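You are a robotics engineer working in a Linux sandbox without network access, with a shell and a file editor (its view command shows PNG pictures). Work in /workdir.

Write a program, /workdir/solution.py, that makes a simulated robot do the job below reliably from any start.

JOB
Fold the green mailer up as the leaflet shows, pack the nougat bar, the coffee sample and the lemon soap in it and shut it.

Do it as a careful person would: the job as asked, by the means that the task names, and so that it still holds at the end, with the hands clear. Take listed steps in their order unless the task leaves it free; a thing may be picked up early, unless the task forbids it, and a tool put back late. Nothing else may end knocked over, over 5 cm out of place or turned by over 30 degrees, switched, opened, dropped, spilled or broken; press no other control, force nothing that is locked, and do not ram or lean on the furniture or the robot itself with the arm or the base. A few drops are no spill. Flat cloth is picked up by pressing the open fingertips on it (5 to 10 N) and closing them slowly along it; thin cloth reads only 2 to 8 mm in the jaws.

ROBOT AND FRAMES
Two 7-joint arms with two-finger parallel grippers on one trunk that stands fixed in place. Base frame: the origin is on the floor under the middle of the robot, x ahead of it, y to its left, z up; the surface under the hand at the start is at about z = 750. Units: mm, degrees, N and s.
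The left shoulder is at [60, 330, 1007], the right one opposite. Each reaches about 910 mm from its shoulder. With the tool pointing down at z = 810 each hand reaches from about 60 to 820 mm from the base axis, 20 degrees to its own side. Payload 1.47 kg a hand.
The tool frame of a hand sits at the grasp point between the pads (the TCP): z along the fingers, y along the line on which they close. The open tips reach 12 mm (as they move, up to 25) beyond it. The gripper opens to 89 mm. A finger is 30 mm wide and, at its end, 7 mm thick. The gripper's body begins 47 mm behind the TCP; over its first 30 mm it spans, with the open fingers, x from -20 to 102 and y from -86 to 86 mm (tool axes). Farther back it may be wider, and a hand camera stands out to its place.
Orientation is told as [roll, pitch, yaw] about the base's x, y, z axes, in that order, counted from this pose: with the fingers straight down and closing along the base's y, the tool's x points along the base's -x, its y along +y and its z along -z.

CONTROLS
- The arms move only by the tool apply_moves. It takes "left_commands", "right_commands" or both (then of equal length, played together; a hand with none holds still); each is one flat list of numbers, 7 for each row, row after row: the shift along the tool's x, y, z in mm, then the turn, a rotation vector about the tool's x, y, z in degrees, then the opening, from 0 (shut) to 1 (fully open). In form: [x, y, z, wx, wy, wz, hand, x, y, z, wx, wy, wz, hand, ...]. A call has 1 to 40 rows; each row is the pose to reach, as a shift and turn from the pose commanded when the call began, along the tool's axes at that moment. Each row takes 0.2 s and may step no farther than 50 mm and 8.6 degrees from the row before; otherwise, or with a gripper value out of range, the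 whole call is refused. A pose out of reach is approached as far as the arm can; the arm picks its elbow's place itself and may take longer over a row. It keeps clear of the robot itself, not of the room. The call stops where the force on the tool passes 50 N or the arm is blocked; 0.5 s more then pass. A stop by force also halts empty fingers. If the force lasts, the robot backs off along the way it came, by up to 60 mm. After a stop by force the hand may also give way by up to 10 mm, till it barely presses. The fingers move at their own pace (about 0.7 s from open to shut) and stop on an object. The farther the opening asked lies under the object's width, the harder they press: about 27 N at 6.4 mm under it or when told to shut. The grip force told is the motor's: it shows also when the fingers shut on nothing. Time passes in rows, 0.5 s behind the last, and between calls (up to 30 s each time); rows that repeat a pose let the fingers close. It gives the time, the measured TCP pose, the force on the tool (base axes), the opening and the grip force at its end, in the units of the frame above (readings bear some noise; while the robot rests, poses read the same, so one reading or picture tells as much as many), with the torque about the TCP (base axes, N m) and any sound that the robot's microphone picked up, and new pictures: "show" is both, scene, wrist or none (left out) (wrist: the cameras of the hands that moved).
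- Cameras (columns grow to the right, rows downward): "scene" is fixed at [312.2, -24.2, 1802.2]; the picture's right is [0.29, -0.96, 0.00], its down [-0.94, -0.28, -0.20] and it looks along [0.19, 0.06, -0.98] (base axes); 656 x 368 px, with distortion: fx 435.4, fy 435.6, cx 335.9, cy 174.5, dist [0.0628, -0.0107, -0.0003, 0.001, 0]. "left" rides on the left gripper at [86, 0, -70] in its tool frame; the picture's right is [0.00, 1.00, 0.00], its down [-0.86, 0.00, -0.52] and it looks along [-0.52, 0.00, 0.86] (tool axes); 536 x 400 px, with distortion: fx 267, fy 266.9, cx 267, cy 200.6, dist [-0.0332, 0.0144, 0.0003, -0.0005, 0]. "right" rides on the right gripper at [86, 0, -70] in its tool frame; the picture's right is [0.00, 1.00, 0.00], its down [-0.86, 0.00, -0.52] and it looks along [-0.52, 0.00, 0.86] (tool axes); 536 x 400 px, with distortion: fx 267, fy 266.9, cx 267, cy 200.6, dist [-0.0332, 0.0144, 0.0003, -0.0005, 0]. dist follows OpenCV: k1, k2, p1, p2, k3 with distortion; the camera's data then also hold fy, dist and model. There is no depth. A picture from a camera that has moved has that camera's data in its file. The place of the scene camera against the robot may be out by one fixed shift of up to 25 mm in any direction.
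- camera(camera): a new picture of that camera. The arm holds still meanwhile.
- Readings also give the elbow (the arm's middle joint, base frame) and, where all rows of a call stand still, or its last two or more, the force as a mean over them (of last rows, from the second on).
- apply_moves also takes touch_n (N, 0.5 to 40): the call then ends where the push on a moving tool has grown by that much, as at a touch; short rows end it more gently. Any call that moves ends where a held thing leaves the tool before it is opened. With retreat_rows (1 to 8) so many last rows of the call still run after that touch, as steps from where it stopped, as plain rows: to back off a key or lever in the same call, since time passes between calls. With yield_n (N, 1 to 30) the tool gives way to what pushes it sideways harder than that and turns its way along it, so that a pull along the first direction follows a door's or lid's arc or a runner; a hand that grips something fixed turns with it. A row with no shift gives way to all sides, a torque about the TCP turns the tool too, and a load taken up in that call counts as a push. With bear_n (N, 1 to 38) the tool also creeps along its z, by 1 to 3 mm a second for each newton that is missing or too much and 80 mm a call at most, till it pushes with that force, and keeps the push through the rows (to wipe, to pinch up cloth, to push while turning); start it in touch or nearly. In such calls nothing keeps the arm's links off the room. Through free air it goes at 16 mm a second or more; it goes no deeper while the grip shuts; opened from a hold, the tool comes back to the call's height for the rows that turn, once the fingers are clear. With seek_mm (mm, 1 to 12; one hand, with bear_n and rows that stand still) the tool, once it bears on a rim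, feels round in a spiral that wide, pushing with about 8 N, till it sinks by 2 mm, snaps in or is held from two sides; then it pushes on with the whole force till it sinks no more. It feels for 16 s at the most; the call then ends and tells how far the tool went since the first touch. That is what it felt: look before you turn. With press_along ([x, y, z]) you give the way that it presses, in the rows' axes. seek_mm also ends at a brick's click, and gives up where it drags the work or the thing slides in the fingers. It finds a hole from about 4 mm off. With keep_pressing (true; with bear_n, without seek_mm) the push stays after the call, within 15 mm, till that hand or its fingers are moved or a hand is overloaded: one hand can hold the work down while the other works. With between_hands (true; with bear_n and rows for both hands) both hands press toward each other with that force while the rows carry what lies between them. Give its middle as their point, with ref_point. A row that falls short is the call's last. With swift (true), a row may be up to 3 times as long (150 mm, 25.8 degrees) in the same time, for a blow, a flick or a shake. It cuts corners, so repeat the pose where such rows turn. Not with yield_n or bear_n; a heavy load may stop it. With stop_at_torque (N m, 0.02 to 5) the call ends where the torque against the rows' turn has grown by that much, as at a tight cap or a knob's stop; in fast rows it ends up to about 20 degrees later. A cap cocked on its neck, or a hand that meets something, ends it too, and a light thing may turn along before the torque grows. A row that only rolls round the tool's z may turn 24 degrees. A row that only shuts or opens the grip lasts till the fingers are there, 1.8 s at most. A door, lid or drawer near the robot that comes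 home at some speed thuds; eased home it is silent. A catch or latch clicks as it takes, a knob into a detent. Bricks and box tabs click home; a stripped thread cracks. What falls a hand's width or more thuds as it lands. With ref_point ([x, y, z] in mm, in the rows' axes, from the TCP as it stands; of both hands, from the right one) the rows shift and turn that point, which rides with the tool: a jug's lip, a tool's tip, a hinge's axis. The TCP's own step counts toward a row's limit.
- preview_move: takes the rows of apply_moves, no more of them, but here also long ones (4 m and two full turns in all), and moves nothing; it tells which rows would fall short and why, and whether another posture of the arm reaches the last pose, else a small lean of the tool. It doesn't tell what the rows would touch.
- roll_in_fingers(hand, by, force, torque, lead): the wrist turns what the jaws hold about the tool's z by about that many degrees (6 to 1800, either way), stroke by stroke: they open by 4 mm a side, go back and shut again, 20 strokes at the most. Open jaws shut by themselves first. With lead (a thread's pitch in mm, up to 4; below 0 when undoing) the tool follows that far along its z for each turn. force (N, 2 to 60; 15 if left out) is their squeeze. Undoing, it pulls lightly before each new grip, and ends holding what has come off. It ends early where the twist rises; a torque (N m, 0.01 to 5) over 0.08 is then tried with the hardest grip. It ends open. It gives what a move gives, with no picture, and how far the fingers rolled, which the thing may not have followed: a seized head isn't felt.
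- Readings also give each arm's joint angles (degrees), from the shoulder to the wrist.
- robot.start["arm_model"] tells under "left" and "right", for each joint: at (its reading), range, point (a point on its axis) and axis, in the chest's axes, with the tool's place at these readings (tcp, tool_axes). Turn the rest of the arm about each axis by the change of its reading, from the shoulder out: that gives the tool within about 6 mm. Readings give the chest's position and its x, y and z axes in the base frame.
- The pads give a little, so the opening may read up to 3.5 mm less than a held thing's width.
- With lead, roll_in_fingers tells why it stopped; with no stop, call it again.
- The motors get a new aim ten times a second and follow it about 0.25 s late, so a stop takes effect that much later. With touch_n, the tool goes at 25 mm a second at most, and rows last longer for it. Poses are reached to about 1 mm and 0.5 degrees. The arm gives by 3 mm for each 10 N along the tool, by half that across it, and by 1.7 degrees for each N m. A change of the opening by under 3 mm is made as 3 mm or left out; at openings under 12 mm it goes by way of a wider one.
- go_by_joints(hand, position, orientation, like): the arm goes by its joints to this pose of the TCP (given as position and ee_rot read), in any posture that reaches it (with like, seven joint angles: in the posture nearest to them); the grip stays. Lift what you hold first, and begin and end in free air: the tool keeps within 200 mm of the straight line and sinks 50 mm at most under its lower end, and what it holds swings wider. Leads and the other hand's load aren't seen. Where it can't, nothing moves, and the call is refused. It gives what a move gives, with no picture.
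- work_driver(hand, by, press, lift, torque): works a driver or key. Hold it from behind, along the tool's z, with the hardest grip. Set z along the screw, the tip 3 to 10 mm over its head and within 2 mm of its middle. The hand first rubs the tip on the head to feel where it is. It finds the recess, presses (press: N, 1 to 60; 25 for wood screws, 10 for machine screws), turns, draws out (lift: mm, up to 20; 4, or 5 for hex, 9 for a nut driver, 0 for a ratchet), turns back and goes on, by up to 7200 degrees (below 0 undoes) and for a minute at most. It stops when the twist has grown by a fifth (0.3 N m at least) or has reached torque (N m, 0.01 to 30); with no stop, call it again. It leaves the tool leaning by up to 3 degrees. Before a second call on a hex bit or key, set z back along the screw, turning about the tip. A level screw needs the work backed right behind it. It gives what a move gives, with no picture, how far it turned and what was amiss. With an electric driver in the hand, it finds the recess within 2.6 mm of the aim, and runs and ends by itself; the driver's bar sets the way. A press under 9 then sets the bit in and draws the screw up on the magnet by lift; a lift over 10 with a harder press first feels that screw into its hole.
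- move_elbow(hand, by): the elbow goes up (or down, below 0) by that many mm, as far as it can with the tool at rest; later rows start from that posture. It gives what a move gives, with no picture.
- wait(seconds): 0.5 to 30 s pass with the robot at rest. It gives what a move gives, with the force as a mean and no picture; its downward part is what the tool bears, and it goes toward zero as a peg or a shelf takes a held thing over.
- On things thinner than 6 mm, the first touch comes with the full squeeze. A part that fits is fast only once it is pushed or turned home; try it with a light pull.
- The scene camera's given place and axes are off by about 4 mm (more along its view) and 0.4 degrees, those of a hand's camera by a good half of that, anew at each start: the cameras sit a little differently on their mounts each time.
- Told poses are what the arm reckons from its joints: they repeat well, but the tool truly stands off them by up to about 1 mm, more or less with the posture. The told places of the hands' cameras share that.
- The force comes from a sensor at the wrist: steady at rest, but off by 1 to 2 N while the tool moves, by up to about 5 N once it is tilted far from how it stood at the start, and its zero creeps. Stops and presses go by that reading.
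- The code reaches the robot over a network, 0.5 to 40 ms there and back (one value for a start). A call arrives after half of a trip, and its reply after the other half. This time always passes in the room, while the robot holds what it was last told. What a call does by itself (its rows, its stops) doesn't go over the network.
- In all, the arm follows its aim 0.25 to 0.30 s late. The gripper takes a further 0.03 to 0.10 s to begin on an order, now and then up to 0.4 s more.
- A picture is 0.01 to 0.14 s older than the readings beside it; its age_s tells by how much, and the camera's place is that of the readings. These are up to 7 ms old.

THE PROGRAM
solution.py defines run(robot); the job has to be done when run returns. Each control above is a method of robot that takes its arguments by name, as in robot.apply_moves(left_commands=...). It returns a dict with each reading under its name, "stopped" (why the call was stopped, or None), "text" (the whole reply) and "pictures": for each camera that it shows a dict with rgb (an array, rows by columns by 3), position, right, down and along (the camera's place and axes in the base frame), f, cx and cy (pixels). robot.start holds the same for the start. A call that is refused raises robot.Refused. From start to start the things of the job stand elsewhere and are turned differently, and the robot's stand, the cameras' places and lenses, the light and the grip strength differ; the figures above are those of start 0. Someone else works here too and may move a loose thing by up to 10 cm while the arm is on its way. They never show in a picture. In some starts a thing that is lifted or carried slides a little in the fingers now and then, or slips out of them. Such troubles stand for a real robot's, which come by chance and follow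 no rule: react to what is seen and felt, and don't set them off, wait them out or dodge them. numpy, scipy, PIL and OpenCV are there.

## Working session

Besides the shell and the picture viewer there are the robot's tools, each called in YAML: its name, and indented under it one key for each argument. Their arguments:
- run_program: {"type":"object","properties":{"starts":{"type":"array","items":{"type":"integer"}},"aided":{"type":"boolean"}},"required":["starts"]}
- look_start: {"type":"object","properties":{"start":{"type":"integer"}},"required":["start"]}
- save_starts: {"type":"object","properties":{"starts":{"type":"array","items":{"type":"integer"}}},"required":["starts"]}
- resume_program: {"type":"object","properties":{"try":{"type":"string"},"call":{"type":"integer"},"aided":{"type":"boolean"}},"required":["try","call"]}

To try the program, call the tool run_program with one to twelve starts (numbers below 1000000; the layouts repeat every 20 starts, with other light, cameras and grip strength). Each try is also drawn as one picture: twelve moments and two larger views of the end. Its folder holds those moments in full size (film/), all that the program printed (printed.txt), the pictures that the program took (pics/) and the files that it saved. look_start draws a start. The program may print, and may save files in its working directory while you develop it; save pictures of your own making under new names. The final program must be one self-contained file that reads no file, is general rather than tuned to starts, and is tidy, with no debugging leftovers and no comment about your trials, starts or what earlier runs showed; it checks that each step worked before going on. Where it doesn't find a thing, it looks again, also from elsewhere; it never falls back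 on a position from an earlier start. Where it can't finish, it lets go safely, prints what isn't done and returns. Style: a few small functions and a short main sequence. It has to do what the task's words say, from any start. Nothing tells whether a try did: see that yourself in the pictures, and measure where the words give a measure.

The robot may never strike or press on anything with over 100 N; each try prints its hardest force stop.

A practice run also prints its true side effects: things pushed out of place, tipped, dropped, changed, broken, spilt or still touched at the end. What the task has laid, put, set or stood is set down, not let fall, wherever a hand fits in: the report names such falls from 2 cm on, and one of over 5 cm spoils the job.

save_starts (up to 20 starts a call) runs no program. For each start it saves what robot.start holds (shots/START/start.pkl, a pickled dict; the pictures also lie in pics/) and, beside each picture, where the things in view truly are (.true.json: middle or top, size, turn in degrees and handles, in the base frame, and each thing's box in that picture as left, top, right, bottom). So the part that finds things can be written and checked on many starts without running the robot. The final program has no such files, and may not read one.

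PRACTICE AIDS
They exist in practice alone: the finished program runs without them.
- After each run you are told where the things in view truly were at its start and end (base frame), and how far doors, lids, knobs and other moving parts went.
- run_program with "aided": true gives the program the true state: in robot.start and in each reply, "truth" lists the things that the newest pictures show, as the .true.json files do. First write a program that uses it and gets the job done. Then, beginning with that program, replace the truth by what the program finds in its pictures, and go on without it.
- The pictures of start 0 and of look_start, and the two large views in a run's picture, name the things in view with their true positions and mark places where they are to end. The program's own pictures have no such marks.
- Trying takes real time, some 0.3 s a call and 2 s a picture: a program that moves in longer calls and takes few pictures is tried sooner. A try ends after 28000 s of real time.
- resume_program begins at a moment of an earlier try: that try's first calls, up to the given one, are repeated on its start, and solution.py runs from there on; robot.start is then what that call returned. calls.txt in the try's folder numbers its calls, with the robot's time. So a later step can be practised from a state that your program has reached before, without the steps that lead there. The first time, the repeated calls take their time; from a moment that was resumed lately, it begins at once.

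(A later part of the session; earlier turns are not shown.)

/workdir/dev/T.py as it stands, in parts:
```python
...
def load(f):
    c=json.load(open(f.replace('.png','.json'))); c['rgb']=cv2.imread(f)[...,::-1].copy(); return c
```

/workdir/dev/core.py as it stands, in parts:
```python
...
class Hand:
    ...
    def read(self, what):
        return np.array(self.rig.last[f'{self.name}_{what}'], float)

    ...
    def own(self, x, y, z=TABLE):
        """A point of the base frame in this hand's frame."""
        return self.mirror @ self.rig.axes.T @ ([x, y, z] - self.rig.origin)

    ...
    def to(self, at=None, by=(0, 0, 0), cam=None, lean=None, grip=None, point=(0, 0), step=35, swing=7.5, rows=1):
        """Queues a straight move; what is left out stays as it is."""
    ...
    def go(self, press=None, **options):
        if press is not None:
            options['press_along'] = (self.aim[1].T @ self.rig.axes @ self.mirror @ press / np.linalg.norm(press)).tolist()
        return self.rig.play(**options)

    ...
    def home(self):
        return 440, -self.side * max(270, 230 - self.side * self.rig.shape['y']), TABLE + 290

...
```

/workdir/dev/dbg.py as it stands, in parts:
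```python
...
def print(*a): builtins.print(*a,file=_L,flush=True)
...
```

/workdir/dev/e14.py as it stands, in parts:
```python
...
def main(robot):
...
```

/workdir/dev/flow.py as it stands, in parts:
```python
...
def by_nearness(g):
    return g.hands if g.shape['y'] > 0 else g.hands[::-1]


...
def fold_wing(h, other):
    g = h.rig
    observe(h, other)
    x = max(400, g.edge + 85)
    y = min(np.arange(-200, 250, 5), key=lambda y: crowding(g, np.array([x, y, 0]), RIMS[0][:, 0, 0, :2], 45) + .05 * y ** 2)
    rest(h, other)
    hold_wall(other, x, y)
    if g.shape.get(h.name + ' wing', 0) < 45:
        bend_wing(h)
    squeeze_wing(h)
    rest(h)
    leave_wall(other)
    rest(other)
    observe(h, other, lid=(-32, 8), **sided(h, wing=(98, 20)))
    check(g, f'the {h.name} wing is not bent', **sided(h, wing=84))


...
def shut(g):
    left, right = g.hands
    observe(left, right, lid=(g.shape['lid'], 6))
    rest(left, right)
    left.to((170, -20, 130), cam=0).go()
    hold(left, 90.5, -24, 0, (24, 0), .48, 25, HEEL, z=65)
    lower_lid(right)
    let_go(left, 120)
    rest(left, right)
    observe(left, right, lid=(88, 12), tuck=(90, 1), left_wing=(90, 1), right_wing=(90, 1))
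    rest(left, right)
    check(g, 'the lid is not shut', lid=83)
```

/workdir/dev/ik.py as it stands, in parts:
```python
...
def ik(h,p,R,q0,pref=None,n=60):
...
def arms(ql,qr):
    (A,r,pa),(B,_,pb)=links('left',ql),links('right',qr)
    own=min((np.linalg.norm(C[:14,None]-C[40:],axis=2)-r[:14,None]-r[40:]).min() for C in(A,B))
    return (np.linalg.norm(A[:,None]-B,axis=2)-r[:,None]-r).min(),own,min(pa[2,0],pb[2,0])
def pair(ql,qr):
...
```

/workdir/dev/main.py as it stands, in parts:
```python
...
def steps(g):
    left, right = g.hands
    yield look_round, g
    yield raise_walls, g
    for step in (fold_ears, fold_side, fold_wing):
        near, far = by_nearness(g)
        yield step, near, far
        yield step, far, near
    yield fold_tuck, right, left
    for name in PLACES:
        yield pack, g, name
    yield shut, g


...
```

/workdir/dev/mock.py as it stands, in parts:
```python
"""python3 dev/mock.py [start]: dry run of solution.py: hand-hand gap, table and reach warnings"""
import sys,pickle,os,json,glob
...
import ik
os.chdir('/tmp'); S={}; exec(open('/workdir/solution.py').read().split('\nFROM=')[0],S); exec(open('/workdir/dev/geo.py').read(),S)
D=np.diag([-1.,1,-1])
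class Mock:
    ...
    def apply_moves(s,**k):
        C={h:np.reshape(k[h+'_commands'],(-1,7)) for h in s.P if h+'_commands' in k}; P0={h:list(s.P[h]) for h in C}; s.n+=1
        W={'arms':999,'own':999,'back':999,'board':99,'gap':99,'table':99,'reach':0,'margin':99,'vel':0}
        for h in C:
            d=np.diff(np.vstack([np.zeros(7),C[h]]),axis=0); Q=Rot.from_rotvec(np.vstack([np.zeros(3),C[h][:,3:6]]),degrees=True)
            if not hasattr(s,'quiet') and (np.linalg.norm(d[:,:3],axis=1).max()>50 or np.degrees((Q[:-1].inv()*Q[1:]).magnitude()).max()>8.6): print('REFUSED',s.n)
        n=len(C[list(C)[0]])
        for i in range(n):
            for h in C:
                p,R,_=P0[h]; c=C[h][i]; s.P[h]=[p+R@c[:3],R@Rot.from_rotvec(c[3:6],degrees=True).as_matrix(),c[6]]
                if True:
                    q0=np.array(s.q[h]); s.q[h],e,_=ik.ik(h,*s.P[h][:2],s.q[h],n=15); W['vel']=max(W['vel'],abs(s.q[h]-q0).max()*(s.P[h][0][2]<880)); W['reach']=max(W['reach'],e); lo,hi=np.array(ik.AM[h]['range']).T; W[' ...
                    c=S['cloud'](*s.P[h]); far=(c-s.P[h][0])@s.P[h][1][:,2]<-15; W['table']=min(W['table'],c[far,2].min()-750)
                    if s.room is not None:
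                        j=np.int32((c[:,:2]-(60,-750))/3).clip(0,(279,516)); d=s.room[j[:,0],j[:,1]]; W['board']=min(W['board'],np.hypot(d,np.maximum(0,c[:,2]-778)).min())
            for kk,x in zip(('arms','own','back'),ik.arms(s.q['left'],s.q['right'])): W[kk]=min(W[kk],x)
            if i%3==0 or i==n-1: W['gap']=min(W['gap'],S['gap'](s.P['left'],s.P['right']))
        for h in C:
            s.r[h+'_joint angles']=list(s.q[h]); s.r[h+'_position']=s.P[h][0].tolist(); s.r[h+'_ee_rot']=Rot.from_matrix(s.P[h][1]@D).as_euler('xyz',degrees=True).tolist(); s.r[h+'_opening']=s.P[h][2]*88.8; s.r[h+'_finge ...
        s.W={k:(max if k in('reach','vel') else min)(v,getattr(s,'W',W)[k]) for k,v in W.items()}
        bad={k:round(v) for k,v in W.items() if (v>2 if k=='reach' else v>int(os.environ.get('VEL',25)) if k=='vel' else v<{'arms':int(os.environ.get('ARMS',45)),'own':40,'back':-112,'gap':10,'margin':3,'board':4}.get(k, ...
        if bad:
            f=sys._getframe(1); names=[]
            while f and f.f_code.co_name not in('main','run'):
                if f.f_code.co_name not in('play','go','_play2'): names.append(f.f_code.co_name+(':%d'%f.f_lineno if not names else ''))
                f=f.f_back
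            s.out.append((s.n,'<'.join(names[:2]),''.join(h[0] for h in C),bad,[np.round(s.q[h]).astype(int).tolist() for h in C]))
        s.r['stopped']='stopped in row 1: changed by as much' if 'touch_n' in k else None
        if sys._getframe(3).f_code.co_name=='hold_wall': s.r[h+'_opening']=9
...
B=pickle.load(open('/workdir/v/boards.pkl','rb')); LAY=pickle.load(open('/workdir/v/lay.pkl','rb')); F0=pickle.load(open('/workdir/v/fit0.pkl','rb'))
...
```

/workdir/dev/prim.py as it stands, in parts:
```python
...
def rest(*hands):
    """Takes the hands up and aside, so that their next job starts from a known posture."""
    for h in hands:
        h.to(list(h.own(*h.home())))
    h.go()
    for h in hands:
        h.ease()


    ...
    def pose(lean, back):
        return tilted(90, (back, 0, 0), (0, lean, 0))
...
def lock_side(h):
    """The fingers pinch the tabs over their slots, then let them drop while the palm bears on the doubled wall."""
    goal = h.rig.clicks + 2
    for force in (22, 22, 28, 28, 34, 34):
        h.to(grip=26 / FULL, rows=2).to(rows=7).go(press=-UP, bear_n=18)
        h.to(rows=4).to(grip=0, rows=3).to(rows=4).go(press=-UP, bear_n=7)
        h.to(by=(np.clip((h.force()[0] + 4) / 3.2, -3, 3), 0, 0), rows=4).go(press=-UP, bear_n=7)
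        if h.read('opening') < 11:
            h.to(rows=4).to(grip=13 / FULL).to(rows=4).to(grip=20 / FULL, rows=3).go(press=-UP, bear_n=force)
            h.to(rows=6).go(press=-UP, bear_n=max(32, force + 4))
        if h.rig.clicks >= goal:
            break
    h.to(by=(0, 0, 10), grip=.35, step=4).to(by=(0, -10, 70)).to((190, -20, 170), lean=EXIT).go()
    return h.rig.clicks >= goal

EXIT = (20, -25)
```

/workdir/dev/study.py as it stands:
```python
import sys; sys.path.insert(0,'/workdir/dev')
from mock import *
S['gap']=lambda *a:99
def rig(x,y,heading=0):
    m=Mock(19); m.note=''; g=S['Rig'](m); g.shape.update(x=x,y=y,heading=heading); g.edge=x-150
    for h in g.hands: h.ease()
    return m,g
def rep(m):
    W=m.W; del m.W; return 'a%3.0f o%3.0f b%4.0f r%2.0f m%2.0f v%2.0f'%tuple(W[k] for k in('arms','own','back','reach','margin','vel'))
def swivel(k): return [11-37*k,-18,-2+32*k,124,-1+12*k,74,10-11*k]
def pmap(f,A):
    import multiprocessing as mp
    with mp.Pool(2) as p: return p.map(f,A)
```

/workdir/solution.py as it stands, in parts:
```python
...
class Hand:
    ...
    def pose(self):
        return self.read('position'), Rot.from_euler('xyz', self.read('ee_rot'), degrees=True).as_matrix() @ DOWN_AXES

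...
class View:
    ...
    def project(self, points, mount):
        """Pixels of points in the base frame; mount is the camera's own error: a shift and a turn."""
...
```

```bash
cd /workdir && cat > /tmp/s2.py <<'E'
exec(open('/workdir/dev/study.py').read())
import copy,itertools
def prep(a):
    x,y=a; m,g=rig(x,y); S['hold_floor'](g.left); h=g.right; S['close_side'](h); h.to((92,16,14),grip=.25).go(); h.to(by=(0, 0, 10), grip=.35, step=4).to(by=(0, -10, 70)).go()
    return dict(m.q),copy.deepcopy(m.P),dict(m.r),m.note
XY=[(350,-173),(345,0),(400,10),(350,173),(405,126),(405,-126),(440,0),(440,50),(490,127),(490,-127)]
P=pmap(prep,XY)
for a,p in zip(XY,P): print(a,np.round(p[0]['right']).astype(int),p[3])
def f(e):
    W=[]
    for (x,y),(q,PP,r,_) in zip(XY,P):
        m=Mock(19); m.q=dict(q); m.P=copy.deepcopy(PP); m.r=dict(r); m.start=dict(r); g=S['Rig'](m); g.shape.update(x=x,y=y,heading=0); h=g.right
        h.to((200,0,170),lean=e[:2]).to(list(h.own(*h.home())+(e[2],e[3],0))).go(); W.append([m.W[k] for k in('arms','own','back','reach')])
    W=np.array(W); return e,*W[:,:3].min(0).round(),W[:,3].round().astype(int).tolist()
R=pmap(f,[(a,b,0,d) for a in(-15,0,30,50) for b in(-55,-38,-10) for d in(0,70)])
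for r in sorted(R,key=lambda r:sum(r[-1]))[:10]: print(*r)
E
time python3 /tmp/s2.py
```

```text
(350, -173) [  -1  -31   37  164  158  -10 -122] 
(345, 0) [ -35  -29   94  139  167  -21 -104] 
(400, 10) [ 126   29  -76  131  169  -19 -112] 
(350, 173) [-90 -32 164 103 137 -45 -72] 
(405, 126) [-85 -31 147 109 145 -34 -84] 
(405, -126) [ -30  -22   63  150  166   -9 -130] 
(440, 0) [ 114   27  -71  127  169  -18 -119] 
(440, 50) [ 108   31  -61  118  169  -23 -114] 
(490, 127) [-111  -34  168   98  135  -37  -86] 
(490, -127) [ 104   15  -83  135  173   -8 -147] 
(-15, -55, 0, 0) 70.0 26.0 -194.0 [0, 0, 0, 0, 0, 0, 0, 0, 0, 0]
(-15, -55, 0, 70) 70.0 26.0 -194.0 [0, 0, 0, 0, 0, 0, 0, 0, 0, 0]
(-15, -38, 0, 0) 52.0 64.0 -127.0 [0, 0, 0, 0, 0, 0, 0, 0, 0, 0]
(-15, -38, 0, 70) 52.0 64.0 -127.0 [0, 0, 0, 0, 0, 0, 0, 0, 0, 0]
(-15, -10, 0, 0) 29.0 70.0 -70.0 [0, 0, 0, 0, 0, 0, 0, 0, 0, 0]
(0, -55, 0, 70) 87.0 26.0 -201.0 [0, 0, 0, 0, 0, 0, 0, 0, 0, 0]
(30, -55, 0, 0) 109.0 21.0 -195.0 [0, 0, 0, 0, 0, 0, 0, 0, 0, 0]
(30, -55, 0, 70) 109.0 21.0 -187.0 [0, 0, 0, 0, 0, 0, 0, 0, 0, 0]
(50, -38, 0, 0) 95.0 13.0 -150.0 [0, 0, 0, 0, 0, 0, 0, 0, 0, 0]
(50, -38, 0, 70) 95.0 19.0 -139.0 [0, 0, 0, 0, 0, 0, 0, 0, 0, 0]
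real	0m7.831s
user	0m13.863s
sys	0m0.377s
```

```bash
cd /workdir && python3 - <<'E'
import cv2,numpy as np
im=[cv2.imread(f'runs/071_start{s}/film.png') for s in (11,1,7,13)]; print(im[0].shape)
h=im[0].shape[0]
cv2.imwrite('v/a.png',cv2.resize(np.vstack([i[int(h*.6):] for i in im]),None,fx=.62,fy=.62))
E
```

```text
(1000, 1280, 3)
```

View /workdir/v/a.png

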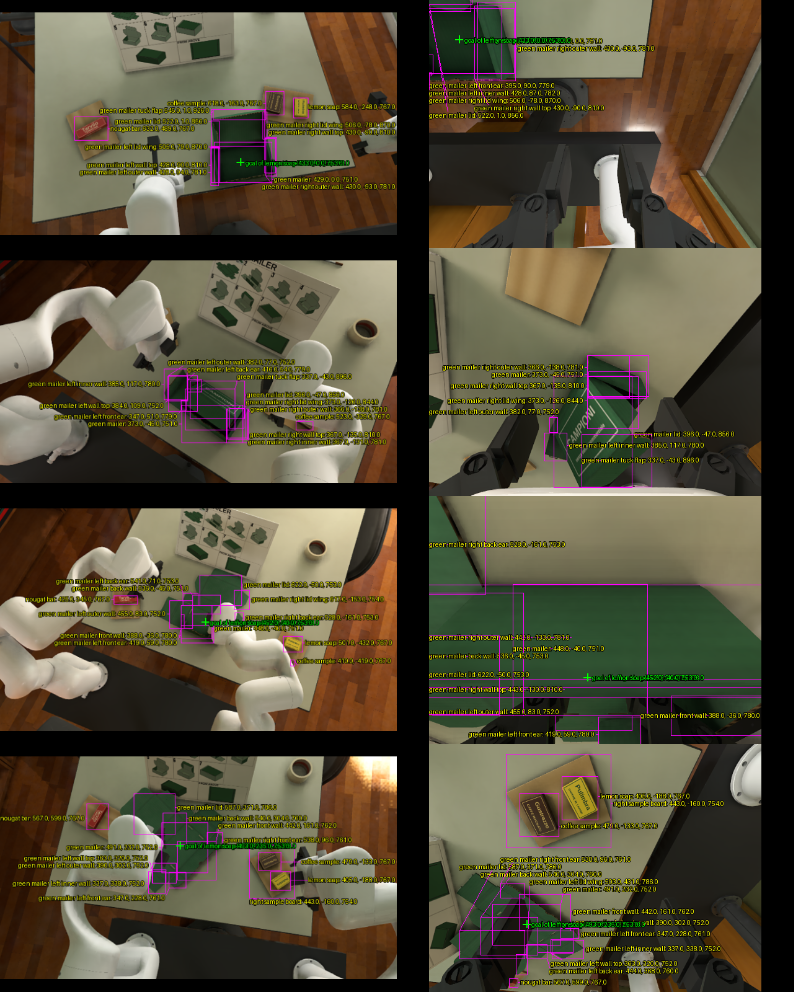

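```bash
cd /workdir && python3 - <<'E'
s=open('dev/mock.py').read()
s=s.replace("'back':-112","'back':max(-160,-105-(355-B[s.k][0])),'side':max(-600,F0[s.k]['y']-760)")
s=s.replace("W={'arms':999,","W={'side':999,'arms':999,").replace("zip(('arms','own','back'),","zip(('arms','own','back','side'),")
s=s.replace("'own':40","'own':28")
open('dev/mock.py','w').write(s)
s=open('dev/ik.py').read()
s=s.replace(",own,min(pa[2,0],pb[2,0])",",own,min(pa[2,0],pb[2,0]),(B[:,1]-r).min()")
open('dev/ik.py','w').write(s)
s=open('dev/prim.py').read()
s=s.replace("        h.to(list(h.own(*h.home())))\n","        h.to(list(h.own(*h.home())), by=(0, 120 * max(h.pose()[1][0, 2], 0), 0))\n")
s=s.replace(".to((190, -20, 170), lean=EXIT).go()",".to((210, -10, 170), lean=(-8, -38)).go()").replace("\nEXIT = (20, -25)\n","")
open('dev/prim.py','w').write(s)
E
dev/M; for sw in 0 0.5; do echo SW $sw; SW=$sw N=12 VEL=999 python3 dev/mock.py 19 13 17 1 15 11 12 3 7| cut -c1-150; done
```

```text
SW 0
== 19 calls 230 at 432 8 6 [400 -10] [400 0]
 132 close_side:583<fold_side l {'reach': 10, 'margin': 0}
== 13 calls 230 at 394 215 24 [350 173] [400 80]
 105 close_side:583<fold_side l {'own': 26, 'margin': 0}
 174 bend_tuck:653<fold_tuck r {'reach': 7}
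== 17 calls 230 at 426 76 -20 [405 126] [400 0]
 131 close_side:583<fold_side r {'board': 1}
== 1 calls 230 at 402 -1 -0 [355 1] [400 0]
== 15 calls 242 at 402 -49 111 [340 5] [400 0]
 116 close_side:583<fold_side l {'own': 27}
== 11 calls 236 at 528 61 -11 [490 127] [440 0]
 178 bend_tuck:653<fold_tuck r {'reach': 22}
== 12 calls 234 at 515 155 20 [490 73] [440 0]
 178 bend_tuck:653<fold_tuck r {'reach': 22}
== 3 calls 230 at 472 59 -5xxx [440 45] [400 0]
 132 close_side:583<fold_side r {'arms': 42, 'margin': 0}
== 7 calls 230 at 428 -50 -1 [405 -44]xxx [400 0]
 104 close_side:583<fold_side r {'board': 4}
 131 close_side:583<fold_side l {'board': 2}
SW 0.5
== 19 calls 230 at 432 8 6 [400 -10] [400 0]
 132 close_side:583<fold_side l {'reach': 10, 'margin': 0}
== 13 calls 230 at 394 215 24 [350 173] [400 80]
 4 rest:423<look_round lr {'side': -623}
 105 close_side:583<fold_side l {'own': 26, 'margin': 0}
 115 rest:423<fold_side r {'side': -641}
 174 bend_tuck:653<fold_tuck r {'reach': 21}
== 17 calls 230 at 426 76 -20 [405 126] [400 0]
 131 close_side:583<fold_side r {'board': 1}
== 1 calls 230 at 402 -1 -0 [355 1] [400 0]
== 15 calls 242 at 402 -49 111 [340 5] [400 0]
 116 close_side:583<fold_side l {'own': 27}
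== 11 calls 236 at 528 61 -11 [490 127] [440 0]
 178 bend_tuck:653<fold_tuck r {'reach': 5}
== 12 calls 234 at 515 155 20 [490 73] [440 0]
 178 bend_tuck:653<fold_tuck r {'reach': 5}
== 3 calls 230 at 472 59 -5 [440 45] [400 0]
== 7 calls 230 at 428 -50 -1 [405 -44] [400 0]
 104 close_side:583<fold_side r {'board': 4}
 131 close_side:583<fold_side l {'board': 2}
```

```bash
cd /workdir && python3 - <<'E'
import sys,os,pickle,cv2,numpy as np,json
os.chdir('/tmp'); S={}; exec(open('/workdir/solution.py').read().split('\nFROM=')[0],S)
out=[]
for s in (13,11,7):
    d=f'/workdir/runs/071_start{s}/pics/'; c=json.load(open(d+'010_right.json')); c=c.get('camera',c); c['rgb']=cv2.imread(d+'010_right.png')[:,:,::-1]
    if 'position' not in c: print(c.keys())
    v=S['View']('right',c)
    X,Y=np.meshgrid(np.arange(600,-700,-3.),np.arange(0,-1400,-3.),indexing='ij')
    im=S['sample'](v.rgb,v.project(np.dstack([X,Y,0*X]),np.zeros(7))).astype(np.uint8)[:,:,::-1].copy()
    for y in range(200,1400,200): im[::5,y//3]=(0,0,255); cv2.putText(im,str(-y),(y//3-20,12),0,.4,(0,255,255))
    for x in range(-600,600,200): im[(600-x)//3,::5]=(0,0,255); cv2.putText(im,str(x),(2,(600-x)//3),0,.4,(0,255,255))
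    out.append(im)
cv2.imwrite('/workdir/v/a.png',np.hstack(out))
E
```

```text
(no output)
```

View /workdir/v/a.png

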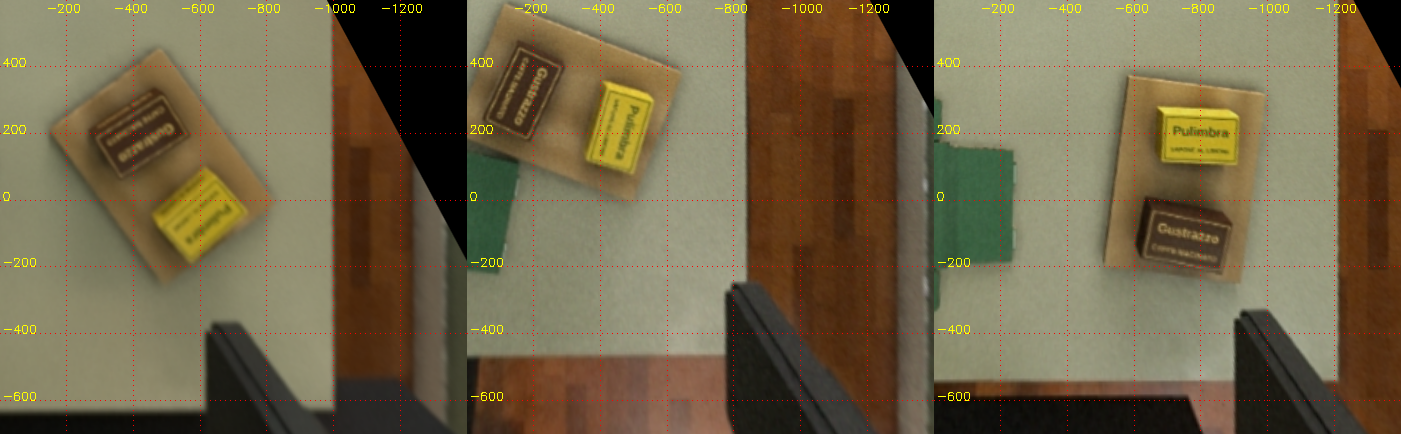

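```bash
cd /workdir && sed -i "s/'side':max(-600,F0\[s.k\]\['y'\]-760)/'side':-900/" dev/mock.py && sed -i 's/x = max(400, g.edge + 85)/x = max(400, g.edge + 75)/' dev/flow.py && python3 - <<'E'
s=open('dev/main.py').read()
s=s.replace("    left, right = g.hands\n    yield look_round","    yield look_round").replace("yield fold_tuck, right, left","yield fold_tuck, *by_nearness(g)")
open('dev/main.py','w').write(s)
E
dev/M; N=12 VEL=999 python3 dev/mock.py 13 11 0 2 4 5 | cut -c1-150
```

```text
== 13 calls 230 at 394 215 24 [350 173] [400 80]
 105 close_side:583<fold_side l {'own': 26, 'margin': 0}
== 11 calls 236 at 528 61 -11 [490 127] [430 0]
== 0 calls 230 at 429 37 -35x [405 -1]x [400 0]
== 2 calls 230 at 397 13 1 [345 15] [400 0]
 104 close_side:583<fold_side l {'own': 28}
== 4 calls 230 at 493 72 34 [440 34] [400 0]
== 5 calls 230 at 373 -45 17 [357 12] [400 0]
 131 close_side:583<fold_side r {'board': 1}
```

run_program:
  starts: [13,7,1,11]
  aided: true

```text
start 13: the program ran to its end; ended at 106 s after 63 calls; force stops 0; side effects: sample box front is still touched; sample box back is still touched; picture: runs/072_start13/film.png
truly, at the start (base frame, mm): green mailer middle [397.0, 216.0, 751.0], turned -66.0 degrees; nougat bar middle [567.0, 599.0, 767.0], turned 162.0 degrees; green mailer inside top [400.0, 217.0, 753.0], turned -66.0 degrees; coffee sample middle [479.0, -133.0, 767.0], turned 122.0 degrees; lemon soap middle [405.0, -188.0, 767.0], turned 131.0 degrees; green mailer left back ear middle [429.0, 357.0, 751.0], turned to 0.0 degrees (shut 90.0, open 0.0); green mailer left lid wing middle [515.0, 382.0, 751.0], turned to 0.0 degrees (shut 90.0, open 0.0); green mailer left inner wall middle [321.0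, 386.0, 751.0], turned to 0.0 degrees (shut 90.0, open 0.0); green mailer left wall top middle [334.0, 357.0, 751.0], turned to 0.0 degrees (shut 90.0, open 0.0); green mailer left outer wall middle [347.0, 328.0, 751.0], turned to -0.0 degrees (shut 90.0, open 0.0); left sample board middle [567.0, 599.0, 754.0], turned 159.0 degrees; green mailer back wall middle [477.0, 252.0, 751.0], turned to -0.0 degrees (shut 90.0, open 0.0); green mailer right inner wall middle [473.0, 45.0, 751.0], turned to 0.0 degrees (shut 90.0, open 0.0); green mailer lid middle [556.0, 287.0, 751.0], turned to -0.0 degrees (shut 90.0, open 0.0); green mailer right wall top middle [460.0, 74.0, 751.0], turned to 0.0 degrees (shut 90.0, open 0.0); green mailer left front ear middle [270.0, 286.0, 751.0], turned to -0.0 degrees (shut 90.0, open 0.0)
truly, at the end (base frame, mm): green mailer middle [361.0, 177.0, 758.0], turned -89.0 degrees; nougat bar middle [567.0, 599.0, 767.0], turned 162.0 degrees; green mailer inside top [365.0, 177.0, 759.0], turned -89.0 degrees; coffee sample middle [479.0, -133.0, 767.0], turned 122.0 degrees; lemon soap middle [405.0, -188.0, 767.0], turned 131.0 degrees; green mailer back wall middle [448.0, 178.0, 752.0], turned to 6.4 degrees (shut 90.0, open 0.0); green mailer front wall middle [274.0, 176.0, 769.0], turned to 1.9 degrees (shut 90.0, open 0.0); green mailer lid middle [535.0, 179.0, 752.0], turned to 0.2 degrees (shut 90.0, open 0.0); green mailer right front ear middle [276.0, 60.0, 769.0], turned to 0.0 degrees (shut 90.0, open 0.0); green mailer left back ear middle [446.0, 294.0, 752.0], turned to 0.1 degrees (shut 90.0, open 0.0); green mailer right back ear middle [448.0, 62.0, 752.0], turned to 0.1 degrees (shut 90.0, open 0.0); green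 mailer left lid wing middle [535.0, 283.0, 752.0], turned to 0.2 degrees (shut 90.0, open 0.0); green mailer right lid wing middle [537.0, 76.0, 752.0], turned to 0.2 degrees (shut 90.0, open 0.0); green mailer left outer wall middle [359.0, 300.0, 758.0], turned to 0.1 degrees (shut 90.0, open 0.0); green mailer right outer wall middle [362.0, 55.0, 758.0], turned to 0.0 degrees (shut 90.0, open 0.0); green mailer left front ear middle [273.0, 292.0, 769.0], turned to 0.0 degrees (shut 90.0, open 0.0)
truly, parts that move: green mailer left back ear turns from 90 (shut) to 0 (open) degrees: 0 at the start, 0 to 0.1 on the way, 0.1 at the end; green mailer left lid wing turns from 90 (shut) to 0 (open) degrees: 0 at the start, 0 to 0.2 on the way, 0.2 at the end; green mailer left inner wall turns from 90 (shut) to 0 (open) degrees: 0 at the start, 0 to 0 on the way, -0 at the end; green mailer left wall top turns from 90 (shut) to 0 (open) degrees: 0 at the start, 0 to 0.1 on the way, 0.1 at the end; green mailer left outer wall turns from 90 (shut) to 0 (open) degrees: -0 at the start, -0 to 0.1 on the way, 0.1 at the end; green mailer back wall turns from 90 (shut) to 0 (open) degrees: -0 at the start, -0 to 7.3 on the way, 6.4 at the end; green mailer right inner wall turns from 90 (shut) to 0 (open) degrees: 0 at the start, 0 to 0 on the way, 0 at the end; green mailer lid turns from 90 (shut) to 0 (open) degrees: -0 at the start, -0 to 0.2 on the way, 0.2 at the end

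start 7: the program ran to its end; ended at 941 s after 344 calls; force stops 0; side effects: none; picture: runs/072_start7/film.png
truly, at the start (base frame, mm): green mailer middle [430.0, -49.0, 751.0], turned -91.0 degrees; nougat bar middle [425.0, 345.0, 767.0], turned -65.0 degrees; green mailer inside top [434.0, -49.0, 753.0], turned -91.0 degrees; coffee sample middle [410.0, -419.0, 767.0], turned -102.0 degrees; lemon soap middle [501.0, -432.0, 767.0], turned -93.0 degrees; green mailer left front ear middle [345.0, 68.0, 751.0], turned to -0.0 degrees (shut 90.0, open 0.0); green mailer left outer wall middle [432.0, 74.0, 751.0], turned to -0.0 degrees (shut 90.0, open 0.0); green mailer left wall top middle [432.0, 106.0, 751.0], turned to 0.0 degrees (shut 90.0, open 0.0); green mailer left inner wall middle [433.0, 138.0, 751.0], turned to 0.0 degrees (shut 90.0, open 0.0); right sample board middle [454.0, -425.0, 754.0], turned -98.0 degrees; green mailer front wall middle [343.0, -48.0, 751.0], turned to 0.0 degrees (shut 90.0, open 0.0); green mailer left back ear middle [519.0, 66.0, 751.0], turned to 0.0 degrees (shut 90.0, open 0.0); green mailer back wall middle [519.0, -50.0, 751.0], turned to -0.0 degrees (shut 90.0, open 0.0); green mailer right inner wall middle [428.0, -236.0, 751.0], turned to 0.0 degrees (shut 90.0, open 0.0); green mailer left lid wing middle [607.0, 52.0, 751.0], turned to 0.0 degrees (shut 90.0, open 0.0); green mailer right wall top middle [428.0, -204.0, 751.0], turned to 0.0 degrees (shut 90.0, open 0.0)
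truly, at the end (base frame, mm): green mailer middle [433.0, -21.0, 751.0], turned -91.0 degrees; nougat bar middle [425.0, 345.0, 767.0], turned -65.0 degrees; green mailer inside top [437.0, -21.0, 753.0], turned -91.0 degrees; coffee sample middle [410.0, -419.0, 767.0], turned -102.0 degrees; lemon soap middle [501.0, -432.0, 767.0], turned -93.0 degrees; green mailer right lid wing middle [519.0, -125.0, 861.0], turned to 0.2 degrees (shut 90.0, open 0.0); green mailer left lid wing middle [522.0, 82.0, 861.0], turned to 0.1 degrees (shut 90.0, open 0.0); green mailer right wall top middle [432.0, -111.0, 810.0], turned to 87.8 degrees (shut 90.0, open 0.0); green mailer left inner wall middle [436.0, 140.0, 780.0], turned to 84.8 degrees (shut 90.0, open 0.0); left sample board middle [425.0, 345.0, 754.0], turned -68.0 degrees; green mailer tuck flap middle [561.0, -22.0, 931.0], turned to -0.8 degrees (shut 90.0, open 0.0); green mailer right outer wall middle [432.0, -114.0, 781.0], turned to 89.5 degrees (shut 90.0, open 0.0); green mailer right inner wall middle [432.0, -107.0, 781.0], turned to 91.5 degrees (shut 90.0, open 0.0); green mailer right back ear middle [465.0, -111.0, 779.0], turned to 89.5 degrees (shut 90.0, open 0.0); green mailer right front ear middle [400.0, -110.0, 779.0], turned to 89.5 degrees (shut 90.0, open 0.0); green mailer lid middle [520.0, -22.0, 860.0], turned to -29.9 degrees (shut 90.0, open 0.0)
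truly, parts that move: green mailer left front ear turns from 90 (shut) to 0 (open) degrees: -0 at the start, -74.2 to 158 on the way, 80.6 at the end; green mailer left outer wall turns from 90 (shut) to 0 (open) degrees: -0 at the start, -0 to 6.2 on the way, 0 at the end; green mailer left wall top turns from 90 (shut) to 0 (open) degrees: 0 at the start, 0 to 14 on the way, 0.6 at the end; green mailer left inner wall turns from 90 (shut) to 0 (open) degrees: 0 at the start, 0 to 135.1 on the way, 84.8 at the end; green mailer front wall turns from 90 (shut) to 0 (open) degrees: 0 at the start, 0 to 161.3 on the way, 91.1 at the end; green mailer left back ear turns from 90 (shut) to 0 (open) degrees: 0 at the start, -78.1 to 156.7 on the way, 84.1 at the end; green mailer back wall turns from 90 (shut) to 0 (open) degrees: -0 at the start, -0 to 162.8 on the way, 90.4 at the end; green mailer right inner wall turns from 90 (shut) to 0 (open) degrees: 0 at the start, 0 to 123.1 on the way, 91.5 at the end

start 1: the program ran to its end; ended at 930 s after 375 calls; force stops 1, the hardest at 50 N; side effects: none; picture: runs/072_start1/film.png
truly, at the start (base frame, mm): green mailer middle [401.0, 0.0, 751.0], turned -90.0 degrees; nougat bar middle [548.0, 311.0, 767.0], turned -42.0 degrees; green mailer inside top [405.0, 0.0, 753.0], turned -90.0 degrees; coffee sample middle [522.0, -328.0, 767.0], turned -6.0 degrees; lemon soap middle [524.0, -236.0, 767.0], turned 3.0 degrees; green mailer left wall top middle [402.0, 155.0, 751.0], turned to 0.0 degrees (shut 90.0, open 0.0); green mailer left outer wall middle [401.0, 123.0, 751.0], turned to -0.0 degrees (shut 90.0, open 0.0); green mailer left back ear middle [488.0, 116.0,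 751.0], turned to 0.0 degrees (shut 90.0, open 0.0); green mailer left inner wall middle [402.0, 187.0, 751.0], turned to 0.0 degrees (shut 90.0, open 0.0); green mailer left front ear middle [315.0, 117.0, 751.0], turned to -0.0 degrees (shut 90.0, open 0.0); green mailer left lid wing middle [577.0, 104.0, 751.0], turned to 0.0 degrees (shut 90.0, open 0.0); green mailer back wall middle [489.0, 0.0, 751.0], turned to -0.0 degrees (shut 90.0, open 0.0); green mailer front wall middle [314.0, 1.0, 751.0], turned to 0.0 degrees (shut 90.0, open 0.0); green mailer lid middle [576.0, 0.0, 751.0], turned to -0.0 degrees (shut 90.0, open 0.0); green mailer right inner wall middle [401.0, -186.0, 751.0], turned to 0.0 degrees (shut 90.0, open 0.0); left sample board middle [548.0, 311.0, 754.0], turned -45.0 degrees
truly, at the end (base frame, mm): green mailer middle [401.0, -3.0, 751.0], turned -91.0 degrees; green mailer right wall top middle [399.0, -93.0, 810.0], turned to 86.4 degrees (shut 90.0, open 0.0); green mailer left wall top middle [402.0, 87.0, 810.0], turned to 85.0 degrees (shut 90.0, open 0.0); right sample board middle [524.0, -283.0, 754.0], turned -2.0 degrees; left sample board middle [548.0, 311.0, 754.0], turned -45.0 degrees; green mailer right outer wall middle [399.0, -96.0, 781.0], turned to 89.5 degrees (shut 90.0, open 0.0); green mailer right lid wing middle [399.0, -81.0, 788.0], turned to 100.1 degrees (shut 90.0, open 0.0); green mailer left outer wall middle [402.0, 91.0, 781.0], turned to 89.5 degrees (shut 90.0, open 0.0); green mailer right inner wall middle [399.0, -89.0, 781.0], turned to 92.9 degrees (shut 90.0, open 0.0); green mailer left lid wing middle [401.0, 75.0, 788.0], turned to 100.0 degrees (shut 90.0, open 0.0); green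 mailer left inner wall middle [402.0, 84.0, 782.0], turned to 94.3 degrees (shut 90.0, open 0.0); green mailer lid middle [401.0, -3.0, 809.0], turned to 89.1 degrees (shut 90.0, open 0.0); green mailer back wall middle [459.0, -4.0, 781.0], turned to 91.2 degrees (shut 90.0, open 0.0); green mailer tuck flap middle [344.0, -2.0, 783.0], turned to 90.5 degrees (shut 90.0, open 0.0); green mailer front wall middle [341.0, -2.0, 780.0], turned to 89.2 degrees (shut 90.0, open 0.0)
truly, parts that move: green mailer left wall top turns from 90 (shut) to 0 (open) degrees: 0 at the start, 0 to 89.9 on the way, 85 at the end; green mailer left outer wall turns from 90 (shut) to 0 (open) degrees: -0 at the start, -0 to 90.5 on the way, 89.5 at the end; green mailer left back ear turns from 90 (shut) to 0 (open) degrees: 0 at the start, -78.1 to 157.9 on the way, 89.5 at the end; green mailer left inner wall turns from 90 (shut) to 0 (open) degrees: 0 at the start, 0 to 123.2 on the way, 94.3 at the end; green mailer left front ear turns from 90 (shut) to 0 (open) degrees: -0 at the start, -76.2 to 157.6 on the way, 89.5 at the end; green mailer left lid wing turns from 90 (shut) to 0 (open) degrees: 0 at the start, -0.8 to 167.3 on the way, 100 at the end; green mailer back wall turns from 90 (shut) to 0 (open) degrees: -0 at the start, -0 to 162.8 on the way, 91.2 at the end; green mailer front wall turns from 90 (shut) to 0 (open) degrees: 0 at the start, 0 to 161.9 on the way, 89.2 at the end

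start 11: the program ran to its end; ended at 922 s after 374 calls; force stops 0; side effects: none; picture: runs/072_start11/film.png
truly, at the start (base frame, mm): green mailer middle [530.0, 62.0, 751.0], turned -101.0 degrees; nougat bar middle [632.0, 489.0, 767.0], turned -69.0 degrees; green mailer inside top [534.0, 61.0, 753.0], turned -101.0 degrees; coffee sample middle [618.0, -163.0, 767.0], turned 155.0 degrees; lemon soap middle [584.0, -248.0, 767.0], turned 164.0 degrees; green mailer right inner wall middle [495.0, -122.0, 751.0], turned to 0.0 degrees (shut 90.0, open 0.0); green mailer right wall top middle [501.0, -90.0, 751.0], turned to 0.0 degrees (shut 90.0, open 0.0); green mailer right outer wall middle [507.0, -59.0, 751.0], turned to -0.0 degrees (shut 90.0, open 0.0); green mailer right front ear middle [423.0, -36.0, 751.0], turned to -0.0 degrees (shut 90.0, open 0.0); right sample board middle [602.0, -205.0, 754.0], turned 159.0 degrees; green mailer right back ear middle [593.0, -69.0, 751.0], turned to 0.0 degrees (shut 90.0, open 0.0); green mailer left front ear middle [467.0, 192.0, 751.0], turned to -0.0 degrees (shut 90.0, open 0.0); green mailer front wall middle [444.0, 78.0, 751.0], turned to 0.0 degrees (shut 90.0, open 0.0); green mailer left wall top middle [560.0, 214.0, 751.0], turned to 0.0 degrees (shut 90.0, open 0.0); green mailer left inner wall middle [566.0, 245.0, 751.0], turned to 0.0 degrees (shut 90.0, open 0.0); green mailer left outer wall middle [553.0, 182.0, 751.0], turned to -0.0 degrees (shut 90.0, open 0.0)
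truly, at the end (base frame, mm): green mailer middle [435.0, -3.0, 751.0], turned -90.0 degrees; green mailer right wall top middle [435.0, -93.0, 810.0], turned to 86.0 degrees (shut 90.0, open 0.0); green mailer left wall top middle [435.0, 88.0, 810.0], turned to 84.6 degrees (shut 90.0, open 0.0); green mailer right outer wall middle [435.0, -96.0, 781.0], turned to 89.5 degrees (shut 90.0, open 0.0); green mailer right lid wing middle [434.0, -82.0, 788.0], turned to 97.6 degrees (shut 90.0, open 0.0); green mailer left outer wall middle [435.0, 91.0, 781.0], turned to 89.5 degrees (shut 90.0, open 0.0); green mailer right inner wall middle [435.0, -89.0, 781.0], turned to 93.3 degrees (shut 90.0, open 0.0); green mailer left lid wing middle [434.0, 76.0, 788.0], turned to 98.4 degrees (shut 90.0, open 0.0); green mailer left inner wall middle [435.0, 84.0, 782.0], turned to 94.6 degrees (shut 90.0, open 0.0); right sample board middle [603.0, -204.0, 754.0], turned 159.0 degrees; green mailer lid middle [435.0, -3.0, 809.0], turned to 88.9 degrees (shut 90.0, open 0.0); green mailer tuck flap middle [379.0, -2.0, 784.0], turned to 90.7 degrees (shut 90.0, open 0.0); green mailer back wall middle [493.0, -3.0, 781.0], turned to 91.1 degrees (shut 90.0, open 0.0); green mailer front wall middle [376.0, -2.0, 780.0], turned to 89.3 degrees (shut 90.0, open 0.0); left sample board middle [633.0, 490.0, 754.0], turned -72.0 degrees
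truly, parts that move: green mailer right inner wall turns from 90 (shut) to 0 (open) degrees: 0 at the start, 0 to 137.3 on the way, 93.3 at the end; green mailer right wall top turns from 90 (shut) to 0 (open) degrees: 0 at the start, 0 to 89.8 on the way, 86 at the end; green mailer right outer wall turns from 90 (shut) to 0 (open) degrees: -0 at the start, -0 to 90.5 on the way, 89.5 at the end; green mailer right front ear turns from 90 (shut) to 0 (open) degrees: -0 at the start, -74.7 to 155.4 on the way, 89.5 at the end; green mailer right back ear turns from 90 (shut) to 0 (open) degrees: 0 at the start, -78.5 to 156.3 on the way, 89.5 at the end; green mailer left front ear turns from 90 (shut) to 0 (open) degrees: -0 at the start, -74.7 to 158.3 on the way, 89.5 at the end; green mailer front wall turns from 90 (shut) to 0 (open) degrees: 0 at the start, 0 to 161.5 on the way, 89.3 at the end; green mailer left wall top turns from 90 (shut) to 0 (open) degrees: 0 at the start, 0 to 89.9 on the way, 84.6 at the end
```

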